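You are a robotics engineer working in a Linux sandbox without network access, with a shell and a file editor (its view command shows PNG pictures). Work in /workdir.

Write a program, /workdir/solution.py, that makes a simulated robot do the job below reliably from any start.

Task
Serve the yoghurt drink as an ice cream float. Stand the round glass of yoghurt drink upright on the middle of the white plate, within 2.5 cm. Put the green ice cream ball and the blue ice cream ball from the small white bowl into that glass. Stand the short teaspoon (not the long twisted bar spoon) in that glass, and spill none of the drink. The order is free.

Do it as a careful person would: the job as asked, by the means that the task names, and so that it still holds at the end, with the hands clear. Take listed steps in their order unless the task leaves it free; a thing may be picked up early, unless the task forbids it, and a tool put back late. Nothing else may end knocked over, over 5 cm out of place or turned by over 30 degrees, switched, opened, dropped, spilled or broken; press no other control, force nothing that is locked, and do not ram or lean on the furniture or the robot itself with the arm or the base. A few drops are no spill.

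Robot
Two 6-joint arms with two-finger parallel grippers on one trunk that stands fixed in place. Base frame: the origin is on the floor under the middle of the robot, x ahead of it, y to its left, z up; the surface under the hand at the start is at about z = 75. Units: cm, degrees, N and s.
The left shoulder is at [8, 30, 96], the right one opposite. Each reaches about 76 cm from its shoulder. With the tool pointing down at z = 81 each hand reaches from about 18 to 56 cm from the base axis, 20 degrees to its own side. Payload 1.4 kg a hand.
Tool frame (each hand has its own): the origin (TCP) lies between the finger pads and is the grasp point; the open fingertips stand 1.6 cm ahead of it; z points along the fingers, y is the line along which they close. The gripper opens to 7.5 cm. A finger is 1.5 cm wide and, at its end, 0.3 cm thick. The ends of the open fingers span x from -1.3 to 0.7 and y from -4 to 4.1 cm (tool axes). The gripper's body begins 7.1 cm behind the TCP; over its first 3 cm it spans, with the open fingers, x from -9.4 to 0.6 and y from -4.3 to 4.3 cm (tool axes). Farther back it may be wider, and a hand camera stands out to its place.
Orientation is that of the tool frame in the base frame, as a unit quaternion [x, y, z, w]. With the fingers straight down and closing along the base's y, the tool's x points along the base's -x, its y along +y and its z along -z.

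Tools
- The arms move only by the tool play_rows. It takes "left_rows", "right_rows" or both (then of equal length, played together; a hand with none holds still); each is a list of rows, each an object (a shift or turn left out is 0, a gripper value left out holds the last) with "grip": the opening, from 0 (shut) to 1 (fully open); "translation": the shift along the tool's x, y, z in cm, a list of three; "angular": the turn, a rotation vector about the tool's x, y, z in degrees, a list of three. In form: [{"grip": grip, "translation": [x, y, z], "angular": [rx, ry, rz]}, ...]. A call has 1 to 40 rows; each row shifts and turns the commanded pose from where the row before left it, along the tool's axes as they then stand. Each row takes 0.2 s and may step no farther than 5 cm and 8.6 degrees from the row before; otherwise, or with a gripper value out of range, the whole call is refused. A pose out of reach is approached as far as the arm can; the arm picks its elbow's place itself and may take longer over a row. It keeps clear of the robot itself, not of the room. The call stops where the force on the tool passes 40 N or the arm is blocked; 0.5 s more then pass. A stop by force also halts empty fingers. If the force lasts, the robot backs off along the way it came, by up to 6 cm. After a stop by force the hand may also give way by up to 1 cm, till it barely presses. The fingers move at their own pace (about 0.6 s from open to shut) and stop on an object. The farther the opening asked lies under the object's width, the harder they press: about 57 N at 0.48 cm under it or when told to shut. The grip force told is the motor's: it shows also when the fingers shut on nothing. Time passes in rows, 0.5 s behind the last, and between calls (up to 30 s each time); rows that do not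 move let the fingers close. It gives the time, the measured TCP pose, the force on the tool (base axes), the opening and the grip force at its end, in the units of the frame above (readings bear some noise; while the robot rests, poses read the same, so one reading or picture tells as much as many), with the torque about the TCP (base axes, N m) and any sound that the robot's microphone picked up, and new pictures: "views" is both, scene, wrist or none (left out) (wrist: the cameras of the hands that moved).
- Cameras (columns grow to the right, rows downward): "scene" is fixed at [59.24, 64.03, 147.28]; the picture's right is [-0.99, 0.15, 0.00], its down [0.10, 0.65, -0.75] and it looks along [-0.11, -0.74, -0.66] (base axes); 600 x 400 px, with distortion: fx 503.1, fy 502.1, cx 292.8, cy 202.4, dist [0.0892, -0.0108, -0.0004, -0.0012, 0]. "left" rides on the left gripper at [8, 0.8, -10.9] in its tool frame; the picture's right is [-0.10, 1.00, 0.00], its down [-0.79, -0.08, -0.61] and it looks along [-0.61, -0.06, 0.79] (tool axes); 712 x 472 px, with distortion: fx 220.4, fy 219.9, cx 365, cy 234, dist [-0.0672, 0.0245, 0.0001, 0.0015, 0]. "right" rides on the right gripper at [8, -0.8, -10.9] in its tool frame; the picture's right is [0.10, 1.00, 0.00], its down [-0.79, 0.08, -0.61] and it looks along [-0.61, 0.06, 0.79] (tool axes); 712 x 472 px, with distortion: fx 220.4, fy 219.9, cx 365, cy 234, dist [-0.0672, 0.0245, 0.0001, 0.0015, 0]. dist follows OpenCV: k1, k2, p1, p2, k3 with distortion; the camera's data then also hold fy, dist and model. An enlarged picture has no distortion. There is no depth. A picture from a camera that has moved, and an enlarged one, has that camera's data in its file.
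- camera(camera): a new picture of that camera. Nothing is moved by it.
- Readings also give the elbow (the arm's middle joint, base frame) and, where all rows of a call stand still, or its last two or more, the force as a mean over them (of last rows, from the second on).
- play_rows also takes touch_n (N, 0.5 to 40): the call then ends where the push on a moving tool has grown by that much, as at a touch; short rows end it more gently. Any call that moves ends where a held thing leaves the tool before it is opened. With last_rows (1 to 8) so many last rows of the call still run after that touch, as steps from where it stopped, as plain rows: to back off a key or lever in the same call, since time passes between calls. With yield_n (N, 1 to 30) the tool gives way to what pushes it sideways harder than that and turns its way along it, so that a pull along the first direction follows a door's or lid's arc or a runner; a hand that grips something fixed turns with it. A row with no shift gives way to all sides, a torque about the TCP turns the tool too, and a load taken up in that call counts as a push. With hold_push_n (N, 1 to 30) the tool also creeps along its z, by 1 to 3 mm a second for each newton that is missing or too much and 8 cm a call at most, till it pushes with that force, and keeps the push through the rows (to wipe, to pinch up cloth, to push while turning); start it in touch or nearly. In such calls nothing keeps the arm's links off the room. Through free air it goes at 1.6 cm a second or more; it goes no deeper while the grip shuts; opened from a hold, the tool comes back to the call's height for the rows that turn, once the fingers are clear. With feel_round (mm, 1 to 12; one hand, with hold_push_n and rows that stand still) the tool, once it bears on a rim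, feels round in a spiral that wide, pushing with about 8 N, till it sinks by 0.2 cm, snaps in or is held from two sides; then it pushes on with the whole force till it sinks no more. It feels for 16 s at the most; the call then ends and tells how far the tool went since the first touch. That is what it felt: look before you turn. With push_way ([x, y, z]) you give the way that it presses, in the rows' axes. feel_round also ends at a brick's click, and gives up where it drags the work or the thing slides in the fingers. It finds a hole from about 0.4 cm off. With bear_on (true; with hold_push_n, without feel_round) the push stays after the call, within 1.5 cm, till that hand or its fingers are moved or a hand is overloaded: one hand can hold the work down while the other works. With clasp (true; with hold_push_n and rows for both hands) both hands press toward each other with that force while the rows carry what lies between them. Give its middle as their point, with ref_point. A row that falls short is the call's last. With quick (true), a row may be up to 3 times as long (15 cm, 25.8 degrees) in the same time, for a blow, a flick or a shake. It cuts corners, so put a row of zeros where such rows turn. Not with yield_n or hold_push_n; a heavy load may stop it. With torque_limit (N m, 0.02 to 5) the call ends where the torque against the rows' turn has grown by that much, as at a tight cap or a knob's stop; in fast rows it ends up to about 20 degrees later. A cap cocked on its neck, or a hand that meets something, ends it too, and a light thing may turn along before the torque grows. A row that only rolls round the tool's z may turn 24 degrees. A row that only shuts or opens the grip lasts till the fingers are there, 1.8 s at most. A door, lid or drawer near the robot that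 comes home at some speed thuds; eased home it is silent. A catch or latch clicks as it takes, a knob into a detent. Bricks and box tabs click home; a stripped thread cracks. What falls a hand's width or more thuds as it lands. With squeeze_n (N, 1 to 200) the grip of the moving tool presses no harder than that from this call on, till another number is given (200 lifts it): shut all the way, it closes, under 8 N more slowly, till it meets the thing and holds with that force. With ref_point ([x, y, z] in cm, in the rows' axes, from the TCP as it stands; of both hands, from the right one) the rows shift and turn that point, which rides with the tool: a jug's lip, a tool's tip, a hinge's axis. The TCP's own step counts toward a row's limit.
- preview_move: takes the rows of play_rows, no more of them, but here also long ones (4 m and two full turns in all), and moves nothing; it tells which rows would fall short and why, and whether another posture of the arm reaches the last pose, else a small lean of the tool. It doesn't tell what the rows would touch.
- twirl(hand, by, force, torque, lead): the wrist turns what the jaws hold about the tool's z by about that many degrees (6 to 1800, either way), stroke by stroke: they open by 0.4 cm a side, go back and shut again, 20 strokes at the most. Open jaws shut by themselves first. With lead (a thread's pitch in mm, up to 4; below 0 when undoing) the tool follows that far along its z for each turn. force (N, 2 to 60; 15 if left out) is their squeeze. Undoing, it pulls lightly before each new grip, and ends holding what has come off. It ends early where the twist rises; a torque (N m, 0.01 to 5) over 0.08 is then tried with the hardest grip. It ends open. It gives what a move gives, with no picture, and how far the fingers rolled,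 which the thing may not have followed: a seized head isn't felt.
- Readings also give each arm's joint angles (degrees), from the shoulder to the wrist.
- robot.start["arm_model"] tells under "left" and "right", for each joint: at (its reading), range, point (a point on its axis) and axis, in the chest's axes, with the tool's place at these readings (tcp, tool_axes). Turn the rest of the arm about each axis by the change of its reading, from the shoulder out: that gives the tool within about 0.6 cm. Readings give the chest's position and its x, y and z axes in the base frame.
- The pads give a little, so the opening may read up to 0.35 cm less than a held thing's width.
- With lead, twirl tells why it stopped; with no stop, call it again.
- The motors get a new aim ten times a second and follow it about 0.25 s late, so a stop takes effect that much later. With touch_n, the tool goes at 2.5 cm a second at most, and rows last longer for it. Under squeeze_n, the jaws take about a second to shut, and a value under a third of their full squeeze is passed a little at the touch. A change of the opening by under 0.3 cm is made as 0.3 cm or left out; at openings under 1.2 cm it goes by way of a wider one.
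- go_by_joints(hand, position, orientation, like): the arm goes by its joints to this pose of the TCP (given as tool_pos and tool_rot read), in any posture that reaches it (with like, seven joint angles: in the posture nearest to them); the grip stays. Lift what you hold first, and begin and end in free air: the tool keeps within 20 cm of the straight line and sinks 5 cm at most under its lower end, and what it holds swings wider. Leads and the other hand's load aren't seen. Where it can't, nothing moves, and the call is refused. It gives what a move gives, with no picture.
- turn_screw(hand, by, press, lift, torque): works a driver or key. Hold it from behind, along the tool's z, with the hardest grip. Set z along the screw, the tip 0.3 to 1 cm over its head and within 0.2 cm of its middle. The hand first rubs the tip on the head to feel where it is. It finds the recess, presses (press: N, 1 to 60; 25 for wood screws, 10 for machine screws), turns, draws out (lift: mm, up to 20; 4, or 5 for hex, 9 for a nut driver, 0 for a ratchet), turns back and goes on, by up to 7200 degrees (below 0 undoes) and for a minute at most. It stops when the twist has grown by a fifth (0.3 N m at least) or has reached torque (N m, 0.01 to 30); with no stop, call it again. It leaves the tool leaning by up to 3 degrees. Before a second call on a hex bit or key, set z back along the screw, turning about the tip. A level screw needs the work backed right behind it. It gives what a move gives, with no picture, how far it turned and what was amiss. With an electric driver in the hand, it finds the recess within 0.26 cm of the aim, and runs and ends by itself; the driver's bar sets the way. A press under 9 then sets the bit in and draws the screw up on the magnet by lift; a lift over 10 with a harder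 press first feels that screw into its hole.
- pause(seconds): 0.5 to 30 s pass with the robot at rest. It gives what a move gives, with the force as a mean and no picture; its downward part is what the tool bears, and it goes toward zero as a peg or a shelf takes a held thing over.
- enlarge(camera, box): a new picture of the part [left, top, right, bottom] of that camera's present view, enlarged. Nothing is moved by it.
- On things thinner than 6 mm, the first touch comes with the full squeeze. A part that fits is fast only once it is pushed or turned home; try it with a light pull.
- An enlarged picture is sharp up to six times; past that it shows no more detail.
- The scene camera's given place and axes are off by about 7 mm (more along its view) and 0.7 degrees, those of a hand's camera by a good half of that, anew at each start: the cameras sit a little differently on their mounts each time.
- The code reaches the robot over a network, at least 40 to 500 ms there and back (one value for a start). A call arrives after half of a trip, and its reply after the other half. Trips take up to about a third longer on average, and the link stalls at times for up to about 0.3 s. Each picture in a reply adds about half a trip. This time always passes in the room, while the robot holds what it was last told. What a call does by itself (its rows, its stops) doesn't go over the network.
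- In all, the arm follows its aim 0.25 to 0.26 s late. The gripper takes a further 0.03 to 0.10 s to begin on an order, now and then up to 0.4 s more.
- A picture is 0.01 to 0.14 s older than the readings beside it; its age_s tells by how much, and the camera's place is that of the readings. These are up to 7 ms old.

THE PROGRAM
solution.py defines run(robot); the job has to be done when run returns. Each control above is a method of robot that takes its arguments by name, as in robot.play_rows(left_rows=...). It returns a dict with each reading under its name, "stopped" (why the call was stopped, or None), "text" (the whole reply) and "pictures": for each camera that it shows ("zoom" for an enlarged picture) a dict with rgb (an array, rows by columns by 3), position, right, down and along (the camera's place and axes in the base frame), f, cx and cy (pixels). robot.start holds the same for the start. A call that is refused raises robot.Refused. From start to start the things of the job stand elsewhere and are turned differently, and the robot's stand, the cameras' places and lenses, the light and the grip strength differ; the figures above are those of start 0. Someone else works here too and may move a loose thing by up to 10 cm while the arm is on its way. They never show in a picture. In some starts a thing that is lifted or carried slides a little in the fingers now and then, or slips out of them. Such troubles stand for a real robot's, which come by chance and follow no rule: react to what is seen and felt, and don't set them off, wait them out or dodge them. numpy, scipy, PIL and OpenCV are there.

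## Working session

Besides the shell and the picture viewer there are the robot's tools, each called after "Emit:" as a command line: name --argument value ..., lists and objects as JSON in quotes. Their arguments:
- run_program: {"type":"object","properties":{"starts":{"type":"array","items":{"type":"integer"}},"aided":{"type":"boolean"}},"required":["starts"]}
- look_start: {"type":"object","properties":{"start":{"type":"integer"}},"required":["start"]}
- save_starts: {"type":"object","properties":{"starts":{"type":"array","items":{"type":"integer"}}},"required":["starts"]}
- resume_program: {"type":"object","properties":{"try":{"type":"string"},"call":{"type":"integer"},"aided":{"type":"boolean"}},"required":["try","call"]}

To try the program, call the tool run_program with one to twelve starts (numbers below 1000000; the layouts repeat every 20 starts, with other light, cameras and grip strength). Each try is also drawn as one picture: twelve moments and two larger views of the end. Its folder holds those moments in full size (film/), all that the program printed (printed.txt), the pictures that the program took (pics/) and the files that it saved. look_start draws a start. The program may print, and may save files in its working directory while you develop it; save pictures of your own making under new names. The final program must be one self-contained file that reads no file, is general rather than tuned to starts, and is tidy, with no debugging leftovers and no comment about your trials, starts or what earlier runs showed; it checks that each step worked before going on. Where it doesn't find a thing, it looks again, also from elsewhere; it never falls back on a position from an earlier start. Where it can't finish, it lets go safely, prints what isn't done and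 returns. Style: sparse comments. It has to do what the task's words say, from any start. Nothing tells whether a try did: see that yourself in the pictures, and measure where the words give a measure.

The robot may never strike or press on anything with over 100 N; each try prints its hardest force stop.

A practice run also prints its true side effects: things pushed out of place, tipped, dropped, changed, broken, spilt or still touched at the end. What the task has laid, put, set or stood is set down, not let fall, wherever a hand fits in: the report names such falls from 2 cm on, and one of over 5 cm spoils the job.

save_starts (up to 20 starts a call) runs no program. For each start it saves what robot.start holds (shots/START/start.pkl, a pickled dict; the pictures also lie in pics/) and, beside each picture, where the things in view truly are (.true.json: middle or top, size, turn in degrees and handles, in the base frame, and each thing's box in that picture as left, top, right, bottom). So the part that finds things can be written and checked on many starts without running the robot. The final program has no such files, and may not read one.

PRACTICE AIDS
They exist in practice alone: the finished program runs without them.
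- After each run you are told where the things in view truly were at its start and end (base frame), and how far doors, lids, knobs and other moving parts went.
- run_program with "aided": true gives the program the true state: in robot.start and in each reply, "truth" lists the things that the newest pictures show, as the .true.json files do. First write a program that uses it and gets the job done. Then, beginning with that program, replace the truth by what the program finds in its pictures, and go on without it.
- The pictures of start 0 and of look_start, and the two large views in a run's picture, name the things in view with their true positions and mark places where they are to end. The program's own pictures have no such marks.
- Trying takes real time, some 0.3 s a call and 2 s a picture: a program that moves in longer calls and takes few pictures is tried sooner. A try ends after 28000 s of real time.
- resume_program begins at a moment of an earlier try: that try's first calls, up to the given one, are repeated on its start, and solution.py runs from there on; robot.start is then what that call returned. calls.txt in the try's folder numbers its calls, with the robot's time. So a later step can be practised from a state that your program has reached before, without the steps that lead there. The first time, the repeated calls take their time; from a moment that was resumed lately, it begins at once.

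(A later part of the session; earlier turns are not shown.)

```bash
cd /workdir && cat src/room.py src/see.py
```

```text
CLUTTER_H = 11.0
PROFILES = {
    'plate': np.array([[0, PLATE_FLOOR], [4.3, PLATE_FLOOR], [PLATE_R - 0.2, PLATE_H], [PLATE_R, PLATE_H]]),
    'bowl': np.array([[0, BOWL_FLOOR], [3.2, BOWL_FLOOR], [3.7, 1.3], [4.5, 2.3], [5.1, 3.5], [BOWL_R - 0.35, BOWL_H], [BOWL_R, BOWL_H]]),
    'glass': np.array([[0, DRINK_H], [2.9, DRINK_H], [2.95, 9.2], [3.3, 9.2], [4.1, 4.0]]),
    'ball': np.array([[0, BALL_R], [0.6, 1.05], [1.05, 0.6], [BALL_R, 0]])}


def box_points(x, y, z):
    return np.stack(np.meshgrid(x, y, z), -1).reshape(-1, 3)


def hand_points(width):
    """Points on the fingers, the gripper's body, the camera and the wrist, in the tool frame."""
    depth = np.array([0, 0.4, 0.8, 1.3, 1.8, 2.3, 2.9, 3.5, 4.2, 5, 6, 7.7])
    thick = np.interp(depth, [0, 2.7, 7.7], [0.25, 0.7, 2.6])
    fingers = [np.c_[0.65 - part * (1.25 + 0.85 * depth), side * (width / 2 + thick), 1.6 - depth] for part in (0, 0.5, 1) for side in (1, -1)]
    return np.vstack(fingers + [box_points(np.linspace(-9.4, 0.6, 5), np.linspace(-4.4, 4.4, 5), [-7.1, -10]),
                                box_points([-8, -1], [-3.5, 3.5], [-14, -19, -24, -28]),
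                                box_points([7, 8.7, 10.4], [-2.2, 0, 2.2], [-10.2, -13.4]), box_points([1, 4], [-1.5, 1.5], [-13, -16])])


def glass_points():
    return np.vstack([circle(z, r, 16)[:, :3] for z, r in ((0, 2.9), (0.8, 3.7), (3, 4.15), (6, 3.8), (9.3, 3.4))])


def spoon_points(centre, way):
    side = np.cross(UP, way)
    return np.vstack([centre + np.linspace(-7, 7, 12)[:, None] * way, centre + 4.8 * way + 1.45 * side, centre + 4.8 * way - 1.45 * side])


def distance_table(profile):
    r, z = np.meshgrid(np.arange(0, 25, 0.05), np.arange(-5, 25, 0.05), indexing='ij')
    inside = z < np.interp(r, *profile.T, right=-9)
    return 0.05 * (distance_transform_edt(~inside) - distance_transform_edt(inside))


class Room:
    """Where things were last seen, and how far points are from them."""

    def __init__(self):
        self.at = {}
        self.tables = {kind: distance_table(profile) for kind, profile in PROFILES.items()}
        self.clutter = None

    def ground(self, p):
        tops = [self.at[n][2] + np.interp(np.linalg.norm(flat(p - self.at[n])), *PROFILES[n].T, right=-9) for n in ('plate', 'bowl') if n in self.at]
        return max(tops + [TABLE])

    def gap(self, pts, name):
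        d, table = pts - self.at[name], self.tables[name if name in PROFILES else 'ball']
        i, j = np.hypot(d[..., 0], d[..., 1]) / 0.05, (d[..., 2] + 5) / 0.05
        return table[i.clip(0, table.shape[0] - 1).astype(int), j.clip(0, table.shape[1] - 1).astype(int)].min(-1)

    def clearance(self, pts, skip=()):
        """The least distance of each set of points from the robot's platform and the things."""
        gaps = [np.linalg.norm(pts - pts.clip(*PLATFORM), axis=-1).min(-1) - 0.5]
        gaps += [self.gap(pts, name) for name in self.at if name not in skip]
        if self.clutter is not None and 'clutter' not in skip:
            corner, cell, distance = self.clutter
            i, j = np.moveaxis(((pts[..., :2] - corner) / cell).clip(0, np.array(distance.shape) - 1).astype(int), -1, 0)
            gaps.append(np.maximum(distance[i, j], pts[..., 2] - TABLE - CLUTTER_H).min(-1))
        return np.min(gaps, axis=0)

    def map_clutter(self, looks, centre, way):
        """Takes whatever shows round the spoon, and is neither bare counter nor known, for a tall thing."""
        shown = free = False
        for look in looks:
            plan = Plan.around(look, centre, 26, 0.25)
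            img, seen = plan.layer(TABLE)
            bare = plan.plain(img) > 0.62
            for name, radius, height in (('plate', PLATE_R, PLATE_H), ('bowl', BOWL_R, BOWL_H), ('glass', 4, 9.2)):
                for z in np.linspace(0, height, 4) if name in self.at else ():
                    scale = (look.p[2] - TABLE) / max(look.p[2] - TABLE - z, 3)
                    bare |= plan.distance(look.p + scale * (self.at[name] - look.p)) < radius * scale + 2.5
            for spot in spoon_points(centre, way):
                bare |= plan.distance(spot) < 2.0
            busy = cv2.morphologyEx((seen & ~bare).astype(np.uint8), cv2.MORPH_CLOSE, np.ones((5, 5), np.uint8)) > 0
            shown, free = shown | seen, free | (seen & ~busy)
        busy = (shown & ~free & (plan.x[:, None] > PLATFORM[1, 0] + 3)).astype(np.uint8)
        busy = cv2.morphologyEx(busy, cv2.MORPH_OPEN, cv2.getStructuringElement(cv2.MORPH_ELLIPSE, (17, 17)), borderValue=0)
        self.clutter = (np.array([plan.x[0], plan.y[0]]), plan.cell, distance_transform_edt(busy == 0) * plan.cell) if busy.any() else None

    def shift_clutter(self, by):
        if self.clutter is not None:
            self.clutter[0][:] += by[:2]


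ANY, DARK, YELLOW = (0.0, 0.0, 0.0), (1.0, 0.0, 0.0), (0.0, -1.5, 0.0)
FINGER_EDGE = np.array([[.65, 1.85, -4], [.65, .68, -1.1], [.65, .22, 1.5], [.65, .13, 1.6], [.65, 0, 1.6], [-.6, 0, 1.6], [-1.7, 0, .4]])
FINGER_HULL = np.array([[.65, 0, 1.6], [.65, .25, 1.6], [-.6, 0, 1.6], [.65, 2.7, -6.1], [-7, 0, -6.1], [-7, 2.7, -6.1], [.65, 0, -7.1]])
BODY_HULL = np.array([[x, y, z] for x in (0.7, -9.4) for y in (-4.6, 4.6) for z in (-6.6, -10)] + [[-3, y, -15] for y in (-4, 4)])


def circle(z, r, count, sign=ANY):
    a = 2 * np.pi * (np.arange(count) + 0.5) / count
    out = np.c_[np.cos(a), np.sin(a), 0 * a]
    return np.hstack([out * r + z * UP, np.cross(UP, out), out, np.tile(sign, (count, 1)), np.ones((count, 1))])


def contour(eye, z, inset, sign):
    """Where the line of sight grazes the glass."""
    r = np.interp(z, GLASS_Z, GLASS_R) - inset
    slope = (np.interp(z + 0.2, GLASS_Z, GLASS_R) - np.interp(z - 0.2, GLASS_Z, GLASS_R)) / 0.4
    c = (r + slope * (eye[2] - z)) / np.hypot(*eye[:2])
    rows = []
    for side in (1, -1):
        a = np.arctan2(eye[1], eye[0]) + side * np.arccos(c.clip(-1, 1))
        pts, normal = np.c_[r * np.cos(a), r * np.sin(a), z], np.c_[np.cos(a), np.sin(a), -slope]
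        rows.append(np.c_[pts, unit(np.cross(normal, pts - eye)), unit(normal), np.tile(sign, (len(z), 1)), np.abs(c) < 0.98])
    return np.vstack(rows)


# An outline's rows hold: place, tangent, outward direction, the step expected there, and whether it shows.
def glass_outline(eye):
    level = circle(DRINK_H, DRINK_R, 72)
    level[level[:, 6:8] @ eye[:2] < DRINK_R, 9:12] = YELLOW
    return np.vstack([level, circle(RIM_H, RIM_R - 0.15, 32), circle(RIM_H, RIM_R + 0.15, 40),
                      contour(eye, 0.55 + 2.5 * np.linspace(0, 1, 24) ** 1.5, 0.08, YELLOW),
                      contour(eye, np.linspace(3.6, 8.6, 16), 0.03, ANY)])


def plate_outline(eye):
    return np.vstack([circle(PLATE_H, PLATE_R, 200), circle(PLATE_H - 0.6, PLATE_R - 0.9, 60)])


def bowl_outline(eye):
    return np.vstack([circle(BOWL_H, BOWL_R, 100), circle(BOWL_H, BOWL_R - 0.3, 100), circle(BOWL_FLOOR, 3.3, 40)])


def ball_outline(colour):
    def outline(eye):
        rows = circle(0, BALL_R - 0.07, 60, (0, -1, -1.5) if colour == 'green' else (0, 1.5, 0))
        facing = Rot.align_vectors([unit(eye)], [UP])[0].as_matrix()
        rows[:, :9] = (rows[:, :9].reshape(-1, 3, 3) @ facing.T).reshape(-1, 9)
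        return rows
    return outline


class Look(View):
    """A hand camera's picture, with the tool's pose and the part of it that the hand leaves open."""

    def __init__(self, pic, mount, width):
        super().__init__(pic)
        self.tool = self.R @ mount['R'].T
        self.tcp, self.width = self.p - self.tool @ mount['p'], width
        self.remount(mount['error'])
        self.blurs = {}
        cover = np.zeros(self.rgb.shape[:2], np.uint8)
        for hull in ((FINGER_HULL + [0, width / 2, 0]), (FINGER_HULL + [0, width / 2, 0]) * [1, -1, 1], BODY_HULL):
            cv2.fillConvexPoly(cover, cv2.convexHull(self.project(self.tcp + hull @ self.tool.T).astype(np.int32)), 1)
        self.open = cv2.dilate(cover, np.ones((7, 7), np.uint8)) == 0

    def smoothed(self, sigma):
        if sigma not in self.blurs:
            self.blurs[sigma] = blur(linear(self.rgb), sigma)
        return self.blurs[sigma]

    def hiding(self, pts):
        look = copy.copy(self)
        cover = cv2.fillConvexPoly(np.zeros(self.open.shape, np.uint8), cv2.convexHull(self.project(pts).clip(-2000, 2000).astype(np.int32)), 1)
        look.open = self.open & (cover == 0)
        return look

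    def remount(self, error):
        self.p, self.R = self.p + self.tool @ error[:3], self.R @ rotvec([0, 0, error[3]])
        return self

    def tilted(self, tilt):
        look, turn = copy.copy(self), rotvec([*tilt, 0])
        look.p, look.R, look.tool = self.tcp + turn @ (self.p - self.tcp), turn @ self.R, turn @ self.tool
        return look

    def mount_error(self):
        """How the camera sits off its mount, from where the fingers show."""
        steps = [np.linspace(a, b, max(2, int(np.linalg.norm(b - a) / 0.12)), endpoint=False) for a, b in zip(FINGER_EDGE, FINGER_EDGE[1:])]
        edge = np.vstack(steps) + [0, self.width / 2, 0]
        mid, along = (edge[1:] + edge[:-1]) / 2, unit(edge[1:] - edge[:-1])
        pts, tangent = (np.vstack([a, a * [1, -1, 1]]) @ self.tool.T for a in (mid, along))
        side = np.repeat([1, -1], len(mid))[:, None]

        def outline(x):
            look = copy.copy(self).remount(x)
            px = look.project(self.tcp + pts)
            t = unit(look.project(self.tcp + pts + 0.02 * tangent) - px)
            return px, np.c_[-t[:, 1], t[:, 0]] * side, np.tile(DARK, (len(px), 1)), np.ones(len(px), bool)
        return fit_outline(self, outline, np.zeros(4), np.zeros(4), np.array([.4, .4, .5, .01]), (14, 10, 6, 4, 3), floor=0.028)

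    def seeds(self, shape, mean, spread, count):
        """The likeliest of many random poses, by the edges near their outlines."""
        x = mean + spread * np.random.default_rng(0).normal(size=(count, 5))
        rows = shape(self.tilted(mean[3:]).p - mean[:3])
        rows = rows[rows[:, 12] > 0][::3]
        turn = rotvec(np.c_[x[:, 3:], np.zeros(count)])
        pts = self.tcp + (x[:, None, :3] + rows[:, :3] - self.tcp) @ turn
        px, seen = self.project(pts), self.sees(pts, 3)
        t = unit(self.project(pts + 0.02 * rows[:, 3:6]) - px + 1e-9)
        normal = np.stack([t[..., 1], -t[..., 0]], -1)
        normal *= np.sign(((self.project(pts + 0.02 * rows[:, 6:9]) - px) * normal).sum(-1))[..., None]
        gy, gx = np.gradient(self.smoothed(1.0)[..., 0])
        norm = 1 / (blur(gx * gx + gy * gy, 3.0) + 0.006 ** 2)
        lines = blur(np.dstack([(gx * gx - gy * gy) * norm, 2 * gx * gy * norm]), 2.5)
        down, across = (sample(g, px) for g in np.gradient(self.smoothed(3.0), axis=(0, 1)))
        nx, ny = normal[..., 0], normal[..., 1]
        c, s = np.moveaxis(sample(lines, px), -1, 0)
        step = ((across * nx[..., None] + down * ny[..., None]) * rows[:, 9:12]).sum(-1)
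        hit = np.where(rows[:, 9:12].any(axis=1), np.tanh(step / 0.018), c * (nx * nx - ny * ny) + s * 2 * nx * ny)
        score = (hit * seen).sum(1) / (seen.sum(1) + 0.25 * len(rows)) - 0.004 * (((x - mean) / spread) ** 2).sum(1)
        return x[np.argsort(-score)[:5]]

    def measure(self, shape, foot, reach, tilt=(0, 0), height=0.8, lean=4.0):
        """Fits a round thing near foot, and the hand's unread tilt with it. Gives foot, tilt and the fit's score."""
        mean = np.r_[foot, tilt]
        spread = np.array([reach, reach, height, np.radians(lean), np.radians(lean)])

        def outline(x):
            look = self.tilted(x[3:])
            rows = shape(look.p - x[:3])
            pts = rows[:, :3] + x[:3]
            return *trace(look, pts, rows[:, 3:6], rows[:, 6:9]), rows[:, 9:12], look.sees(pts, 4) & (rows[:, 12] > 0)
        fits = [fit_outline(self, outline, x, mean, spread, (12, 8, 5, 3, 2.5)) for x in self.seeds(shape, mean, spread, int(3000 + 700 * reach ** 2))]
        x, score = max(((x, score - 0.01 * max((((x - mean) / spread) ** 2).sum() - 6, 0)) for x, score in fits), key=lambda fit: fit[1])
        self.debug = outline(x), fits  #D
        return x[:3], x[3:], score

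    def afloat(self, colour, foot):
        """How clearly a ball shows on the drink."""
        plan = Plan.around(self, foot, 14, 0.1)
        return float(plan.disc(plan.tint(colour, foot[2] + DRINK_H + 0.4), 0.7)[plan.distance(foot) < 2.9].max())

    def handle(self, foot):
        """How clearly an unbroken rod runs from the drink up past the rim."""
        a, b, r, s = np.random.default_rng(0).uniform(size=(4, 8000))
        low, high = (np.c_[radius * np.cos(2 * np.pi * angle), radius * np.sin(2 * np.pi * angle), 0 * angle + z]
                     for angle, radius, z in ((a, 1.8 * np.sqrt(r), DRINK_H), (b, 2.0 + 1.2 * s, RIM_H)))
        pts = foot + low[:, None] + (high - low)[:, None] * np.linspace(0.3, 1.6, 39)[:, None]
        px, img, ridge = self.project(pts), self.smoothed(0.7), 0
        run = px[:, -1] - px[:, 0]
        normal = unit(run)[:, None, ::-1] * [1, -1]
        for aside, width in itertools.product((-1, 0, 1), (2.5, 5.5)):
            left, middle, right = (sample(img, px + (aside + k * width) * normal) for k in (-1, 0, 1))
            ridge = np.maximum(ridge, np.sqrt(((middle - left) * (middle - right)).sum(-1).clip(0)) / np.maximum(middle[..., 0], 0.5))
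        return float((np.percentile(ridge * self.sees(pts, 6), 12, axis=1) * (np.linalg.norm(run, axis=1) > 35)).max())
```

```bash
cd /workdir && cat > tools/lg.sh <<'EOF'
#!/bin/bash
# lg.sh run from to [all]
f=runs/$1/moves.txt
awk -v a=$2 -v b=$3 -v all=$4 '{n=-1; if ($1==".") n=$2; else {n=$1; gsub(/\[/,"",n)}; n=n+0; if (n>=a && n<=b && (all=="all" || $1!=".")) print}' $f | sed -e 's/; the commanded pose is now the measured one.*//' -e 's/  */ /g' | cut -c1-${W:-190}
EOF
chmod +x tools/lg.sh; for s in 2 3 7 9 11 19 5 8 10 13 14 6; do echo "== $s"; grep -E "spoon plan|spoon touch|spoon in|trouble|afloat" runs/013_start$s/moves.txt | awk '/spoon plan/ {f=1} f' | sed -e 's/; the commanded pose is now the measured one.*//' -e 's/np.float64//g' | cut -c1-150 | head -24; done
```

```text
== 2
[213 442s] spoon plan left (-1, 0, 1, 0) True (array([43.11, 13.3 , 75.  ]), array([0.51, 0.86, 0.  ]))
[222 459s] spoon touch True [ 0.01  0.05 -0.09]
[227 472s] trouble the left arm halted: stopped in row 17 (left hand): the held thing left the tool
[233 487s] spoon plan left (-4.4, 15, 1, 0) False True
[242 502s] spoon touch True [ 0.27 -0.17 -0.19]
[260 539s] trouble the left arm halted: stopped in row 3 (left hand): the held thing left the tool
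[262 542s] afloat [0.62, 0.34] handle 0.15 ['blue', 'glass', 'green', 'spoon']
[264 548s] afloat [0.76, 0.49] handle 0.01 ['blue', 'glass', 'green', 'spoon']
[266 554s] afloat [0.21, 0.42] handle 0.14 ['blue', 'glass', 'green', 'spoon']
[288 628s] trouble the teaspoon is out of reach
[307 690s] trouble the teaspoon is out of reach
[326 753s] trouble the teaspoon is out of reach
[349 828s] trouble the teaspoon is out of reach
[372 904s] trouble the teaspoon is out of reach
[388 954s] trouble the teaspoon is out of reach
== 3
[258 440s] spoon plan left (-1, -12, 1, 0) True (array([33.77, 23.3 , 75.  ]), array([-0.67,  0.74,  0.  ]))
[266 450s] spoon touch True [-0.01 -0.    0.25]
[288 482s] spoon plan left (-4.4, 20, 1, 0) False True
[297 493s] spoon touch True [-0.21  0.05 -0.27]
[322 531s] trouble the left hand lost its load
[324 533s] afloat [0.04, 0.0] handle 0.16 ['glass', 'spoon']
[326 537s] afloat [0.05, 0.01] handle 0.27 ['glass', 'spoon']
[328 542s] afloat [0.05, 0.0] handle 0.11 ['glass', 'spoon']
[345 602s] trouble the right arm halted: it fell short
[361 652s] trouble the right arm halted: it fell short
[380 710s] trouble the right arm halted: it fell short
[386 723s] trouble the left arm halted: it fell short
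[402 773s] trouble the right arm halted: it fell short
[425 840s] trouble the right arm halted: it fell short
== 7
[156 245s] spoon plan left (-1, 0, -1, 0) True (array([36.52, 16.64, 75.  ]), array([ 0.19, -0.98,  0.  ]))
[167 259s] spoon touch True [ 0.12 -0.11 -0.08]
[191 295s] spoon plan left (-4.4, 25, 1, 0) False True
[199 305s] spoon touch True [-0.04 -0.06  0.11]
[206 322s] trouble the glass has moved
[226 347s] spoon in True [-0.3   0.18  1.46]
[233 354s] afloat [0.83, 0.43] handle 0.13 ['blue', 'glass', 'green', 'spoon']
[235 359s] afloat [0.91, 0.49] handle 0.13 ['blue', 'glass', 'green', 'spoon']
[237 365s] afloat [0.85, 0.42] handle 0.24 ['blue', 'glass', 'green', 'spoon']
== 9
[208 506s] spoon plan left (-4.4, 25, 1, 0) False True
[216 516s] spoon touch True [ 0.22 -0.04  0.29]
[239 554s] spoon in True [-0.18  0.15  1.74]
[246 562s] afloat [0.92, 0.0] handle 0.31 ['glass', 'green', 'spoon']
== 11
[217 360s] spoon plan left (-1, 0, -1, -11) True (array([25.29,  6.59, 75.  ]), array([-0.33, -0.95,  0.  ]))
[225 369s] spoon touch True [ 0.03 -0.18  0.67]
[248 405s] spoon plan left (-4.4, 25, 1, 0) False True
[257 416s] spoon touch True [ 0.02 -0.02 -0.1 ]
[279 451s] spoon in True [-0.19  0.12  0.9 ]
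[289 470s] afloat [0.07, 0.57] handle 0.26 ['blue', 'glass', 'spoon']
== 19
[213 368s] spoon plan left (-1, -12, 1, 0) True (array([42.36,  7.54, 75.  ]), array([-0.41, -0.91,  0.  ]))
[220 379s] spoon touch True [-0.04  0.07  0.37]
[244 418s] spoon plan left (-4.4, 25, 1, 0) False True
[253 429s] spoon touch True [ 0.03 -0.11  0.1 ]
[276 468s] spoon in True [0.1  0.45 0.62]
[283 477s] afloat [0.05, 0.66] handle 0.24 ['blue', 'glass', 'spoon']
== 5
[201 365s] spoon plan left (-4.4, 25, 1, 0) False True
[212 380s] spoon touch True [ 0.16 -0.03 -0.93]
[238 425s] spoon in True [-0.28  0.18  1.39]
[245 434s] afloat [0.05, 0.7] handle 0.78 ['blue', 'glass', 'spoon']
== 8
[258 457s] spoon plan left (-4.4, 25, 1, 0) False True
[267 468s] spoon touch True [ 0.   -0.02 -0.12]
[289 507s] spoon in True [-0.22  0.41  0.73]
[299 526s] afloat [0.08, 0.59] handle 0.18 ['blue', 'glass', 'spoon']
[301 530s] afloat [0.09, 0.61] handle 0.11 ['blue', 'glass', 'spoon']
[303 536s] afloat [0.07, 0.66] handle 0.32 ['blue', 'glass', 'spoon']
== 10
[140 248s] spoon plan left (-1, 0, 1, 0) True (array([45.13, 27.22, 75.  ]), array([0.45, 0.89, 0.  ]))
[148 259s] spoon touch True [-0.11 -0.01 -0.06]
[172 301s] spoon plan left (-4.4, 25, 1, 0) False True
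[180 312s] spoon touch True [-0.13  0.17  0.33]
[204 348s] spoon in True [0.13 0.49 0.08]
[211 357s] afloat [0.84, 0.68] handle 0.29 ['blue', 'glass', 'green', 'spoon']
== 13
[197 333s] spoon plan left (-1, 0, 1, 0) True (array([37.7 , 31.83, 75.  ]), array([-0.64,  0.77,  0.  ]))
[199 336s] trouble the teaspoon is not where it was
[206 348s] spoon plan left (-4.4, 25, 1, 0) False True
[213 357s] spoon touch True [-0.14  0.06  0.56]
[238 394s] trouble the left arm halted: stopped in row 2 (left hand): the held thing left the tool
[241 398s] afloat [0.61, 0.43] handle 0.24 ['blue', 'glass', 'green', 'spoon']
[243 402s] afloat [0.64, 0.44] handle 0.23 ['blue', 'glass', 'green', 'spoon']
[245 407s] afloat [0.73, 0.28] handle 0.09 ['blue', 'glass', 'green', 'spoon']
[262 457s] spoon plan right (-4.4, 25, 1, 0) False True
[270 467s] spoon touch True [ 0.08 -0.02 -0.01]
[295 508s] spoon in True [-0.13 -0.21  0.65]
[302 517s] afloat [0.85, 0.61] handle 0.48 ['blue', 'glass', 'green', 'spoon']
== 14
[156 267s] spoon plan left (-4.4, 15, 1, 0) False True
[158 270s] trouble the teaspoon is not where it was
[169 301s] trouble the teaspoon is out of reach
[171 304s] trouble the left arm halted: it fell short
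[179 326s] trouble the teaspoon is out of reach
[181 329s] trouble the left arm halted: it fell short
[203 404s] trouble the right arm halted: it fell short
[211 424s] trouble the teaspoon is out of reach
== 6
[190 322s] spoon plan left (-4.4, 25, 1, 0) False True
[199 333s] spoon touch True [-0.01  0.01 -0.18]
[228 373s] spoon in True [ 0.18  0.12 -0.5 ]
[235 383s] afloat [0.81, 0.0] handle 0.16 ['glass', 'green', 'spoon']
[237 388s] afloat [0.68, 0.0] handle 0.18 ['glass', 'green', 'spoon']
[239 395s] afloat [0.89, 0.0] handle 0.39 ['glass', 'green', 'spoon']
```

```bash
cd /workdir && cat tools/show.py tools/util.py; tools/lg.sh 013_start2 214 262 all
```

```text
# show.py cols scale run:n,n,n ...   (draws fit outlines)
import sys; sys.path.insert(0,'/workdir/tools')
from util import *
cols,sc=int(sys.argv[1]),float(sys.argv[2]); ims=[]
for a in sys.argv[3:]:
    run,ns=a.split(':'); run=run.replace('_','_start'); P=pics_of(run)
    try: F=pickle.load(open(f'/workdir/runs/{run}/fits.pkl','rb'))
    except Exception: F=[]
    for n in ns.split(','):
        raw=n.endswith('r'); n=int(n.rstrip('r'))
        im=np.array(Image.open(P[n]).convert('RGB')); im=cv2.resize(im,None,fx=sc,fy=sc,interpolation=cv2.INTER_AREA if sc<1 else cv2.INTER_CUBIC)
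        for f in F:
            if f['n']==n and not raw: dots(im,f['px'][::2 if len(f['px'])>40 else 1],(255,0,0) if f['score']>0.45 else (0,0,255),s=sc,r=1)
        c=np.zeros((int(472*sc),int(712*sc),3),np.uint8); h,w=min(im.shape[0],c.shape[0]),min(im.shape[1],c.shape[1]); c[:h,:w]=im[:h,:w]
        cv2.putText(c,f'{run[:3]}/{run[9:]} #{n}',(4,14),0,0.45,(255,255,0),1); ims.append(c)
while len(ims)%cols: ims.append(ims[0]*0)
save(np.vstack([np.hstack(ims[i:i+cols]) for i in range(0,len(ims),cols)]))
import sys,json,pickle,glob,os
sys.path.insert(0,'/workdir/src')
import numpy as np,cv2
from PIL import Image
from base import *
np.set_printoptions(precision=2,suppress=True,linewidth=180)
def loadpic(f):
    f=f[:-4] if f.endswith('.png') else f
    d=json.load(open(f+'.json')); d['rgb']=np.array(Image.open(f+'.png').convert('RGB')); return d
def load(f): return View(loadpic(f))
def draw(im,px,col=(255,0,0),s=1,closed=False):
    px=(np.asarray(px)+0.5)*s-0.5
    cv2.polylines(im,[np.round(px*16).astype(np.int32).reshape(-1,1,2)],closed,col,1,cv2.LINE_AA,4)
def dots(im,px,col=(255,0,0),s=1,r=1):
    for p in np.asarray(px).reshape(-1,2):
        p=(p+0.5)*s-0.5
        if np.all(np.abs(p)<1e5): cv2.circle(im,(int(round(p[0])),int(round(p[1]))),r,col,-1)
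def big(im,s): return cv2.resize(im,None,fx=s,fy=s,interpolation=cv2.INTER_CUBIC)
def save(im,f='/tmp/a.png'): Image.fromarray(im).save(f)
def circ(c,r,n=90):
    a=np.linspace(0,2*np.pi,n); return np.c_[c[0]+r*np.cos(a),c[1]+r*np.sin(a),np.full(n,c[2])]
def mods(*names):
    G=globals()
    for n in names: exec(compile(open(f'/workdir/src/{n}.py').read(),f'/workdir/src/{n}.py','exec'),G)
    sys._getframe(1).f_globals.update({k:v for k,v in G.items() if not k.startswith('__')})
def truth(s):
    T={}
    for c in ('scene','left','right'):
        for t in json.load(open(f'/workdir/shots/{s}/pics/000_{c}.true.json'))['things']: T.setdefault(t['name'],t)
    return T
def pics_of(run):
    d=glob.glob(f'/workdir/runs/{run}')[0]
    ns=[int(l.split()[0].rstrip(':.')) for l in open(d+'/calls.txt') if l[:1].strip().isdigit() or l.strip()[:1].isdigit() if 'camera' in l]
    fs=sorted(f for f in glob.glob(d+'/pics/*.png') if not os.path.basename(f).startswith('000'))
    return dict(zip(ns,fs))
def look_of(run,n):
    run=run.replace('_','_start') if 'start' not in run else run
    F=[f for f in pickle.load(open(f'/workdir/runs/{run}/fits.pkl','rb')) if f['n']==n]; f=F[0]
    L=Look.__new__(Look); View.__init__(L,loadpic(pics_of(run)[n]))
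    L.p,L.R,L.tool,L.tcp,L.width=f['p'],f['R'],f['tool'],f['tcp'],f['width']
    L.blurs={}
    L.open=np.unpackbits(f['open'])[:472*712].reshape(472,712).astype(bool)
    return L,F
 . 214 l n=8 p=[43.55 16.98 80.3 ] lag=[-0.33 -0.5 0.73] [-0.6 -0.6 -0. ] F=[-0.3, -0.7, 1.0] w=3.18 0.1 
[215 448s] fit spoon [42.43 17.37 75. ] 166 score 0.62 d=[ 0.23 -0.33 0. ] 0 tcp [43.58 16.98 80.26]
 . 216 l n=3 p=[42.82 17.4 78.1 ] lag=[-0.33 -0.38 0.73] [-0.4 -0.6 -0.8] F=[0.3, -0.4, 2.2] w=3.18 0.0 
 . 217 l n=2 p=[42.76 17.38 77.59] lag=[-0.39 -0.32 0.62] [-0.4 -0.4 -0.6] F=[-0.9, 0.5, 1.7] w=3.18 0.0 
 . 218 l n=2 p=[42.79 17.32 77.19] lag=[-0.4 -0.32 0.62] [-0.4 -0.4 -0.6] F=[-0.6, -0.1, 1.2] w=3.18 0.1 
 . 219 l n=2 p=[42.77 17.34 76.77] lag=[-0.44 -0.28 0.6 ] [-0.4 -0.2 -0.8] F=[-4.8, 0.6, 2.3] w=3.18 0.0 
 . 220 l n=2 p=[42.81 17.36 76.57] lag=[-0.43 -0.22 0.8 ] [-0.4 -0.2 -0.6] F=[-3.5, 1.3, 3.5] w=3.18 0.1 
 . 221 l n=2 p=[42.81 17.31 76.54] lag=[-0.44 -0.22 1.17] [-0.4 -0.3 -0.6] F=[-3.5, 1.4, 4.2] w=3.18 0.1 
 . 222 l n=2 p=[42.83 17.33 76.51] lag=[-0.42 -0.2 1.54] [-0.4 -0.3 -0.6] F=[-3.0, 1.6, 6.3] w=3.18 0.1 
[222 459s] spoon touch True [ 0.01 0.05 -0.09]
 . 224 l n=6 p=[42.82 16.83 76.48] lag=[-0.43 -0.7 1.51] [-1.7 -0. -0.5] F=[-4.5, 0.3, 5.8] w=0.58 31.1 
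 . 225 l n=6 p=[42.11 17.21 79.31] lag=[-1.14 -0.32 -0.68] [-0.5 1.4 -0.6] F=[-1.7, 0.3, -2.6] w=0.57 30.5 
 . 226 l n=22 p=[43.17 14.3 81.31] lag=[-0.87 1.03 -0.97] [ 0.4 0.9 23.7] F=[-1.3, 0.2, -0.7] w=0.0 45.8 stopped in row 17 (left hand): the held thing left the tool
[227 472s] trouble the left arm halted: stopped in row 17 (left hand): the held thing left the tool
 . 228 l n=15 p=[39.91 15.48 93.17] lag=[-0.01 -0.2 -0.33] [ 0.2 0.1 -0.6] F=[1.6, -2.2, -0.8] w=7.5 0.0 
[229 476s] fit spoon [43.93 14.18 75. ] 84 score 0.8 d=[ 1.23 -0.82 0.1 ] -2 tcp [39.94 15.47 93.14]
 . 230 l n=4 p=[49.83 11.55 93.95] lag=[-0.1 -0.12 0.41] [ 0. -0.8 -0.6] F=[2.6, -1.4, 1.4] w=7.5 0.1 
 . 232 l n=17 p=[43.59 9.78 87.19] lag=[ 0.1 -0.19 0.49] [-1.1 -0.8 0.5] F=[-3.9, 3.0, 0.3] w=3.19 0.0 
[233 487s] fit spoon [43.18 13.18 75. ] 79 score 0.86 d=[ 0.48 -1.82 0.1 ] -7 tcp [43.63 9.72 87.2 ]
[233 487s] spoon plan left (-4.4, 15, 1, 0) False True
 . 234 l n=8 p=[42.64 9.03 80.4 ] lag=[ 0.37 -0.17 0.69] [-0.7 -0.7 0.5] F=[0.8, 0.3, 1.8] w=3.19 0.1 
[235 491s] fit spoon [43.13 13.38 75. ] 80 score 0.81 d=[ 0.43 -1.62 0.1 ] -6 tcp [42.65 8.98 80.4 ]
 . 236 l n=3 p=[42.2 9.26 77.9 ] lag=[ 0.18 -0.12 0.39] [-0.3 -0.3 -0.1] F=[-3.5, 3.4, 1.2] w=3.19 0.1 
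 . 237 l n=2 p=[42.27 9.22 77.58] lag=[ 0.13 -0.12 0.47] [-0.3 -0.2 -0.1] F=[-3.8, 3.8, 0.5] w=3.19 0.0 
 . 238 l n=2 p=[42.37 9.23 77.1 ] lag=[ 0.16 -0.11 0.39] [-0.2 -0.1 0.1] F=[-6.0, 5.2, 1.8] w=3.19 0.0 
 . 239 l n=2 p=[42.47 9.14 76.79] lag=[ 0.24 -0.18 0.48] [-0.3 -0.2 0.1] F=[-2.8, 1.4, 0.4] w=3.19 0.2 
 . 240 l n=2 p=[42.61 8.98 76.59] lag=[ 0.43 -0.38 0.68] [-0.4 -0.8 -0.2] F=[-0.2, -0.6, 2.4] w=3.19 0.1 
 . 241 l n=2 p=[42.65 9.02 76.54] lag=[ 0.6 -0.47 1.03] [-0.2 -1. -0.2] F=[3.2, -2.8, 2.3] w=3.19 0.0 
 . 242 l n=2 p=[42.66 9.03 76.51] lag=[ 0.61 -0.46 1.4 ] [-0.2 -1. -0.2] F=[-0.3, -0.5, 4.1] w=3.19 0.3 
[242 502s] spoon touch True [ 0.27 -0.17 -0.19]
 . 244 l n=6 p=[42.61 9.08 76.51] lag=[ 0.56 -0.41 1.4 ] [-0. -1.2 -0.2] F=[0.5, -0.9, 5.3] w=0.73 41.5 
 . 245 l n=13 p=[41.95 9.61 86.86] lag=[-0.1 0.12 -0.74] [ 0.7 0.3 -0.2] F=[0.6, -0.2, -2.3] w=0.73 41.3 
 . 246 l n=22 p=[26.86 0.95 97.77] lag=[ 0.16 -0.06 -0.26] [ 0.9 -0.1 0.3] F=[2.7, -1.2, 0.2] w=0.73 40.9 
[247 514s] fit glass [26.49 -6.41 76.31] tilt [5.2 4.8] score 0.55 d=[ 0.09 -2.21 0.71] tcp [26.88 0.86 97.83]
[247 514s] fit glass [26.6 -7.06 76.32] tilt [4. 4.8] score 0.52 d=[ 0.2 -2.86 0.72] tcp [26.88 0.86 97.83]
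[247 514s] TRUE spoon [26.4, 2.3, 91.5] yaw 124.0 tilt 78 [84.4, 98.6]
 . 248 l n=8 p=[27.05 -5.85 98.15] lag=[-0.13 0.36 -0.18] [ 0.5 0. -0.1] F=[-2.6, 3.3, -0.9] w=0.73 41.1 
 . 249 l n=1 p=[27.29 -6.32 98. ] lag=[-0.19 0.31 -0.25] [ 0.6 0.1 -0. ] F=[-2.1, 3.1, -2.1] w=0.73 41.0 
[250 520s] fit glass [26.88 -6.54 77.11] tilt [2.1 2.4] score 0.57 d=[ 0.48 -2.34 1.51] tcp [27.33 -6.4 98.04]
[250 520s] fit glass [27.99 -9.31 76.1 ] tilt [-0.3 -0.2] score 0.5 d=[ 1.59 -5.11 0.5 ] tcp [27.33 -6.4 98.04]
[250 520s] TRUE spoon [27.1, -4.7, 91.6] yaw 123.0 tilt 78 [84.5, 98.7]
 . 251 l n=4 p=[27.57 -9.7 99.33] lag=[-0. 0.18 -0.03] [-0.3 -0.5 -0.2] F=[-2.1, 4.3, -2.3] w=0.73 41.4 
 . 252 l n=1 p=[27.52 -9.73 99.34] lag=[0.13 0.02 0.2 ] [-0.3 -0.5 -0.2] F=[0.5, -0.2, 2.0] w=0.73 41.2 
 . 253 l n=1 p=[27.38 -9.67 99.12] lag=[ 0.13 -0.08 0.2 ] [ 0. -0.3 -0.3] F=[2.2, -1.8, 1.7] w=0.73 40.9 
 . 254 l n=3 p=[27.34 -9.55 98.55] lag=[ 0.08 -0.02 0.33] [-0. -0.5 -0.1] F=[0.0, 0.4, 1.6] w=0.73 40.9 
 . 255 l n=3 p=[27.35 -9.47 97.89] lag=[0.06 0.07 0.37] [-0.2 -0.4 -0.3] F=[0.6, -1.6, 2.0] w=0.73 40.9 
 . 256 l n=3 p=[27.33 -9.59 97.24] lag=[0.02 0.01 0.42] [-0.1 -0.5 -0.2] F=[-1.4, 2.4, 1.8] w=0.73 40.3 
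 . 257 l n=3 p=[27.39 -9.57 96.43] lag=[0.05 0.02 0.31] [ 0.1 -0.3 -0.2] F=[-0.7, 1.3, 3.0] w=0.73 40.4 
 . 258 l n=3 p=[27.36 -9.6 95.77] lag=[ 0.02 -0.01 0.35] [-0.2 -0.4 -0.1] F=[-0.3, -0.1, 0.9] w=0.72 39.7 
 . 259 l n=3 p=[27.48 -9.75 95.37] lag=[ 0.13 -0.17 0.65] [-0.6 -0.8 -0.2] F=[0.3, -0.1, 0.2] w=0.04 0.1 stopped in row 3 (left hand): the held thing left the tool
[260 539s] trouble the left arm halted: stopped in row 3 (left hand): the held thing left the tool
 . 261 l n=11 p=[24.31 -2.22 93.69] lag=[-0.1 0. 0.19] [-0.3 0. -0.3] F=[-1.6, 3.0, -0.2] w=7.48 0.1 
[262 542s] fit glass [26.25 -6.25 75.69] tilt [ 5.1 -0.1] score 0.54 d=[-0.15 -2.05 0.09] tcp [24.34 -2.29 93.7 ]
[262 542s] fit glass [26.13 -6.11 75.55] tilt [6.3 0.8] score 0.61 d=[-0.27 -1.91 -0.05] tcp [24.34 -2.29 93.7 ]
[262 542s] afloat [0.62, 0.34] handle 0.15 ['blue', 'glass', 'green', 'spoon']
[262 542s] fit plate [26.27 -6.22 75.61] tilt [-0.3 -0.1] score 0.71 d=[-0.53 -1.42 0.61] tcp [24.34 -2.29 93.7 ]
[262 542s] off the middle [-0.14 0.11 -0.06]
```

```bash
cd /workdir && python3 tools/show.py 2 1 013_2:247,250,262r,264r && cp /tmp/a.png /tmp/b.png; tools/lg.sh 013_start3 297 324 all;  tools/lg.sh 013_start13 213 241 all
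```

```text
 . 297 l n=2 p=[36.51 19.99 76.44] lag=[-0.14 0.32 0.85] [0.6 0.8 0.7] F=[-1.5, 0.6, 5.0] w=3.18 0.6 
[297 493s] spoon touch True [-0.21 0.05 -0.27]
 . 299 l n=6 p=[36.29 19.83 76.39] lag=[-0.36 0.16 0.8 ] [0.5 1.4 0.3] F=[2.2, -3.1, 3.8] w=0.74 38.9 
 . 300 l n=13 p=[36.59 19.68 87.24] lag=[-0.06 0.01 -0.96] [0.2 0.8 0.1] F=[0.6, -0.8, -2.6] w=0.74 38.8 
 . 301 l n=26 p=[33.9 0.89 98.11] lag=[ 0.42 0.4 -0.38] [1.1 0.1 0.2] F=[0.6, -0.1, 1.1] w=0.74 38.7 
[302 505s] fit glass [36.66 -3.21 76.06] tilt [ 3.7 -2.6] score 0.56 d=[-0.44 -0.31 0.46] tcp [33.92 0.85 98.13]
[302 505s] fit glass [36.71 -3.28 76.09] tilt [ 3.5 -2.8] score 0.57 d=[-0.39 -0.38 0.49] tcp [33.92 0.85 98.13]
[302 505s] TRUE spoon [34.5, 1.4, 93.0] yaw 127.0 tilt 77 [86.0, 100.0]
 . 303 l n=5 p=[35. -3.04 97.86] lag=[ 0.07 0.59 -0.8 ] [1.3 0.4 0. ] F=[-3.1, 4.9, -1.0] w=0.74 38.4 
 . 304 l n=1 p=[35.51 -3.41 98.55] lag=[ 0.23 0.41 -0.52] [ 0.6 -0.1 0. ] F=[-1.9, 1.9, -1.2] w=0.74 38.9 
 . 305 l n=1 p=[35.42 -3.47 98.53] lag=[ 0.29 0.17 -0.27] [ 0.7 -0.1 -0. ] F=[1.2, -2.1, 1.2] w=0.74 38.5 
 . 306 l n=1 p=[35.24 -3.12 97.88] lag=[ 0.18 0.28 -0.66] [1.3 0.4 0. ] F=[2.5, -2.9, 1.7] w=0.74 38.6 
[307 511s] fit glass [37.14 -3.18 76.2 ] tilt [ 3.3 -3. ] score 0.6 d=[ 0.04 -0.28 0.6 ] tcp [35.26 -3.17 97.9 ]
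[307 511s] TRUE spoon [35.7, -2.8, 92.7] yaw 128.0 tilt 76 [85.7, 99.7]
 . 308 l n=5 p=[38.25 -5.98 98.56] lag=[ 0.01 0.24 -0.47] [ 0.3 -0.1 0.2] F=[-3.5, 2.2, -1.8] w=0.74 38.7 
 . 309 l n=3 p=[38.46 -6.03 98.26] lag=[ 0.13 0.16 -0.07] [0.4 0.1 0.2] F=[-0.8, -0.5, 2.1] w=0.74 39.0 
 . 310 l n=3 p=[38.44 -5.99 97.47] lag=[ 0.13 0.14 -0.16] [0.4 0.2 0.2] F=[-3.0, 2.0, 1.0] w=0.74 39.0 
 . 311 l n=3 p=[38.42 -5.96 96.89] lag=[ 0.13 0.14 -0.04] [0.4 0.1 0.2] F=[0.5, -2.1, 1.7] w=0.74 38.4 
 . 312 l n=3 p=[38.42 -5.99 96.24] lag=[0.13 0.1 0.01] [0.4 0.1 0.2] F=[0.3, -1.3, 1.8] w=0.74 38.9 
 . 313 l n=3 p=[38.43 -5.92 95.58] lag=[0.14 0.13 0.05] [0.4 0.1 0.2] F=[-0.8, 0.2, 1.0] w=0.74 38.5 
 . 314 l n=3 p=[38.4 -5.83 94.8 ] lag=[ 0.12 0.23 -0.03] [0.4 0.1 0.2] F=[-2.4, 1.1, 2.7] w=0.74 38.9 
 . 315 l n=3 p=[38.33 -5.96 94.03] lag=[ 0.04 0.17 -0.1 ] [0.5 0.2 0.1] F=[-0.1, 0.1, 1.9] w=0.74 38.9 
[316 522s] fit glass [36.69 -3.04 76.38] tilt [ 3.4 -2.2] score 0.7 d=[-0.41 -0.14 0.78] tcp [38.37 -5.98 94.05]
[316 522s] TRUE spoon [38.8, -5.6, 88.8] yaw 129.0 tilt 77 [81.8, 95.9]
 . 317 l n=10 p=[37.95 -5.32 89.21] lag=[ 0.12 0.2 -0.16] [0.4 0.1 0.2] F=[-0.5, -0.5, 2.6] w=0.74 38.2 
 . 318 l n=2 p=[37.89 -5.27 88.84] lag=[ 0.11 0.27 -0.08] [0.4 0.1 0.2] F=[-0.6, -0.2, 2.7] w=0.74 38.4 
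 . 319 l n=2 p=[37.83 -5.31 88.26] lag=[ 0.06 0.27 -0.21] [0.7 0.3 0.1] F=[-2.2, 3.1, 1.4] w=0.74 38.9 
 . 320 l n=2 p=[37.93 -5.34 87.96] lag=[ 0.14 0.27 -0.06] [0.4 0.2 0.2] F=[-0.7, 0.6, 2.9] w=0.7 38.5 
 . 321 l n=2 p=[38.1 -5.56 87.91] lag=[0.34 0.05 0.34] [-0.1 -0.3 0.1] F=[-0.7, -0.6, 3.4] w=0.7 37.8 
 . 322 l n=2 p=[38.05 -5.53 87.23] lag=[0.29 0.08 0.11] [ 0.1 -0.3 0.1] F=[-1.2, 0.3, 1.8] w=0.07 54.8 
[322 531s] trouble the left hand lost its load
 . 323 l n=8 p=[33.44 0.75 93.22] lag=[ 0.13 0.14 -0.28] [ 0.2 -0.4 -0.1] F=[-6.1, 5.5, -2.5] w=7.44 0.1 
[324 533s] fit glass [37.79 -3.61 75.89] tilt [ 4.4 -2. ] score 0.61 d=[-0.41 0.39 0.29] tcp [33.45 0.7 93.22]
[324 533s] afloat [0.04, 0.0] handle 0.16 ['glass', 'spoon']
[324 533s] fit plate [36.84 -3.06 75.11] tilt [-0.4 -0.6] score 0.74 d=[-0.16 0.04 0.11] tcp [33.45 0.7 93.22]
[324 533s] off the middle [ 0.95 -0.55 0.78]
 . 213 l n=2 p=[34.32 31.69 77.26] lag=[-0.02 -0.29 1.03] [-0.3 0.2 0. ] F=[-3.7, 0.4, 5.1] w=3.29 0.2 
[213 357s] spoon touch True [-0.14 0.06 0.56]
 . 215 l n=6 p=[34.28 31.53 77.24] lag=[-0.06 -0.45 1.01] [-0.6 0.6 0.2] F=[-0.4, -0.8, 3.7] w=0.71 33.6 
 . 216 l n=12 p=[34.31 31.65 87.42] lag=[-0.03 -0.33 -0.57] [-0.2 0.7 0.1] F=[-1.1, -0.1, -2.1] w=0.71 33.3 
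 . 217 l n=21 p=[29.61 10.21 98.11] lag=[ 0.03 0.04 -0.13] [ 0.7 0.7 -0.1] F=[1.8, 0.0, 2.6] w=0.71 34.1 
[218 368s] fit glass [32.82 8.93 75.08] tilt [-0. -1.7] score 0.56 d=[-0.18 0.73 -0.52] tcp [29.63 10.13 98.15]
[218 368s] fit glass [32.78 8.95 75.12] tilt [ 0. -1.7] score 0.56 d=[-0.22 0.75 -0.48] tcp [29.63 10.13 98.15]
[218 368s] TRUE spoon [29.0, 9.9, 94.5] yaw 148.0 tilt 76 [87.4, 101.6]
 . 219 l n=3 p=[31.18 9.72 97.1 ] lag=[-0.47 0.18 -0.57] [0.9 1.1 0.2] F=[-3.8, 1.4, -2.4] w=0.71 33.5 
 . 220 l n=1 p=[31.83 9.43 97.71] lag=[-0.32 0.02 -0.4 ] [0.5 0.8 0. ] F=[-3.2, 1.5, -2.2] w=0.71 33.3 
[221 372s] fit glass [32.95 9.07 74.88] tilt [ 0.5 -1.2] score 0.64 d=[-0.05 0.87 -0.72] tcp [31.87 9.4 97.69]
[221 372s] TRUE spoon [31.2, 9.1, 94.0] yaw 148.0 tilt 76 [87.0, 101.1]
 . 222 l n=4 p=[34.79 7.34 97.19] lag=[-0.38 0.15 -0.51] [0.7 1.1 0.1] F=[-5.0, 2.4, -2.6] w=0.71 33.5 
 . 223 l n=3 p=[35.18 6.99 97.31] lag=[-0.04 -0.12 0.31] [0.1 0.1 0.1] F=[-0.8, 0.0, 1.8] w=0.71 33.4 
 . 224 l n=3 p=[35.17 6.98 96.55] lag=[-0.05 -0.13 0.25] [0.1 0.2 0.2] F=[-0.1, -1.4, 1.5] w=0.71 33.4 
 . 225 l n=3 p=[35.07 7.1 95.77] lag=[ 0.04 -0.14 0.17] [0.3 0.2 0.1] F=[-0.2, -0.7, 2.7] w=0.71 33.7 
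 . 226 l n=3 p=[34.92 7.19 95.13] lag=[ 0.02 -0.12 0.23] [0.3 0.2 0.1] F=[0.3, -0.5, 2.5] w=0.71 33.2 
 . 227 l n=3 p=[34.89 7.24 94.4 ] lag=[ 0.03 -0.08 0.2 ] [0.3 0.2 0.1] F=[0.5, -1.2, 2.3] w=0.71 34.0 
 . 228 l n=3 p=[34.85 7.16 93.77] lag=[ 0.01 -0.14 0.27] [0.2 0.3 0.1] F=[0.2, -1.1, 1.4] w=0.71 33.5 
 . 229 l n=3 p=[34.85 7.23 93.05] lag=[ 0. -0.1 0.25] [0.1 0.1 0.1] F=[0.5, 0.0, 1.7] w=0.71 33.8 
[230 383s] fit glass [33.2 9. 75.06] tilt [ 1.2 -1.6] score 0.59 d=[ 0.2 0.8 -0.54] tcp [34.9 7.22 93.06]
[230 383s] TRUE spoon [34.2, 6.9, 89.4] yaw 148.0 tilt 77 [82.3, 96.5]
 . 231 l n=10 p=[34.34 7.65 88.17] lag=[ 0.1 -0.17 0.21] [0.3 0.2 0.1] F=[1.4, -2.7, 1.6] w=0.71 34.0 
 . 232 l n=2 p=[34.29 7.68 87.68] lag=[ 0.1 -0.19 0.17] [0.2 0.3 0.1] F=[1.9, -1.5, 0.8] w=0.71 33.1 
 . 233 l n=2 p=[34.25 7.74 87.23] lag=[ 0.09 -0.15 0.17] [0.2 0.3 0.1] F=[-0.4, -0.4, 1.8] w=0.71 32.8 
 . 234 l n=2 p=[34.3 7.66 86.8 ] lag=[ 0.14 -0.22 0.19] [0.1 0.1 0.1] F=[-0.7, -1.3, 2.0] w=0.71 33.3 
 . 235 l n=2 p=[34.25 7.7 86.31] lag=[ 0.13 -0.22 0.15] [0.2 0.3 0.1] F=[1.6, -1.4, 0.4] w=0.71 34.1 
 . 236 l n=2 p=[34.44 7.57 86.19] lag=[ 0.32 -0.37 0.48] [-0.3 -0.4 0.1] F=[-0.6, -1.2, 3.0] w=0.71 32.9 
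 . 237 l n=2 p=[34.27 7.69 85.55] lag=[ 0.15 -0.25 0.29] [-0. 0.1 0.1] F=[-0.2, -0.3, 1.3] w=0.0 45.7 stopped in row 2 (left hand): the held thing left the tool
[238 394s] trouble the left arm halted: stopped in row 2 (left hand): the held thing left the tool
 . 239 l n=3 p=[34.06 7.82 87.68] lag=[-0.15 0.09 -0.32] [ 0.4 0.4 -0.1] F=[-0.7, -0.1, -3.1] w=0.0 45.8 
 . 240 l n=7 p=[29.19 12. 93.48] lag=[-0.07 -0.03 -0.02] [-0.3 -0.2 -0.6] F=[-1.2, 1.5, -0.8] w=7.47 0.1 
[241 398s] fit glass [32.87 9.23 75.53] tilt [-0.1 -2. ] score 0.66 d=[-0.13 1.03 -0.07] tcp [29.2 11.99 93.47]
[241 398s] afloat [0.61, 0.43] handle 0.24 ['blue', 'glass', 'green', 'spoon']
[241 398s] fit plate [33.16 8.5 74.77] tilt [ 0.2 -1.2] score 0.72 d=[ 0.16 0.9 -0.23] tcp [29.2 11.99 93.47]
[241 398s] off the middle [-0.3 0.73 0.77]
```

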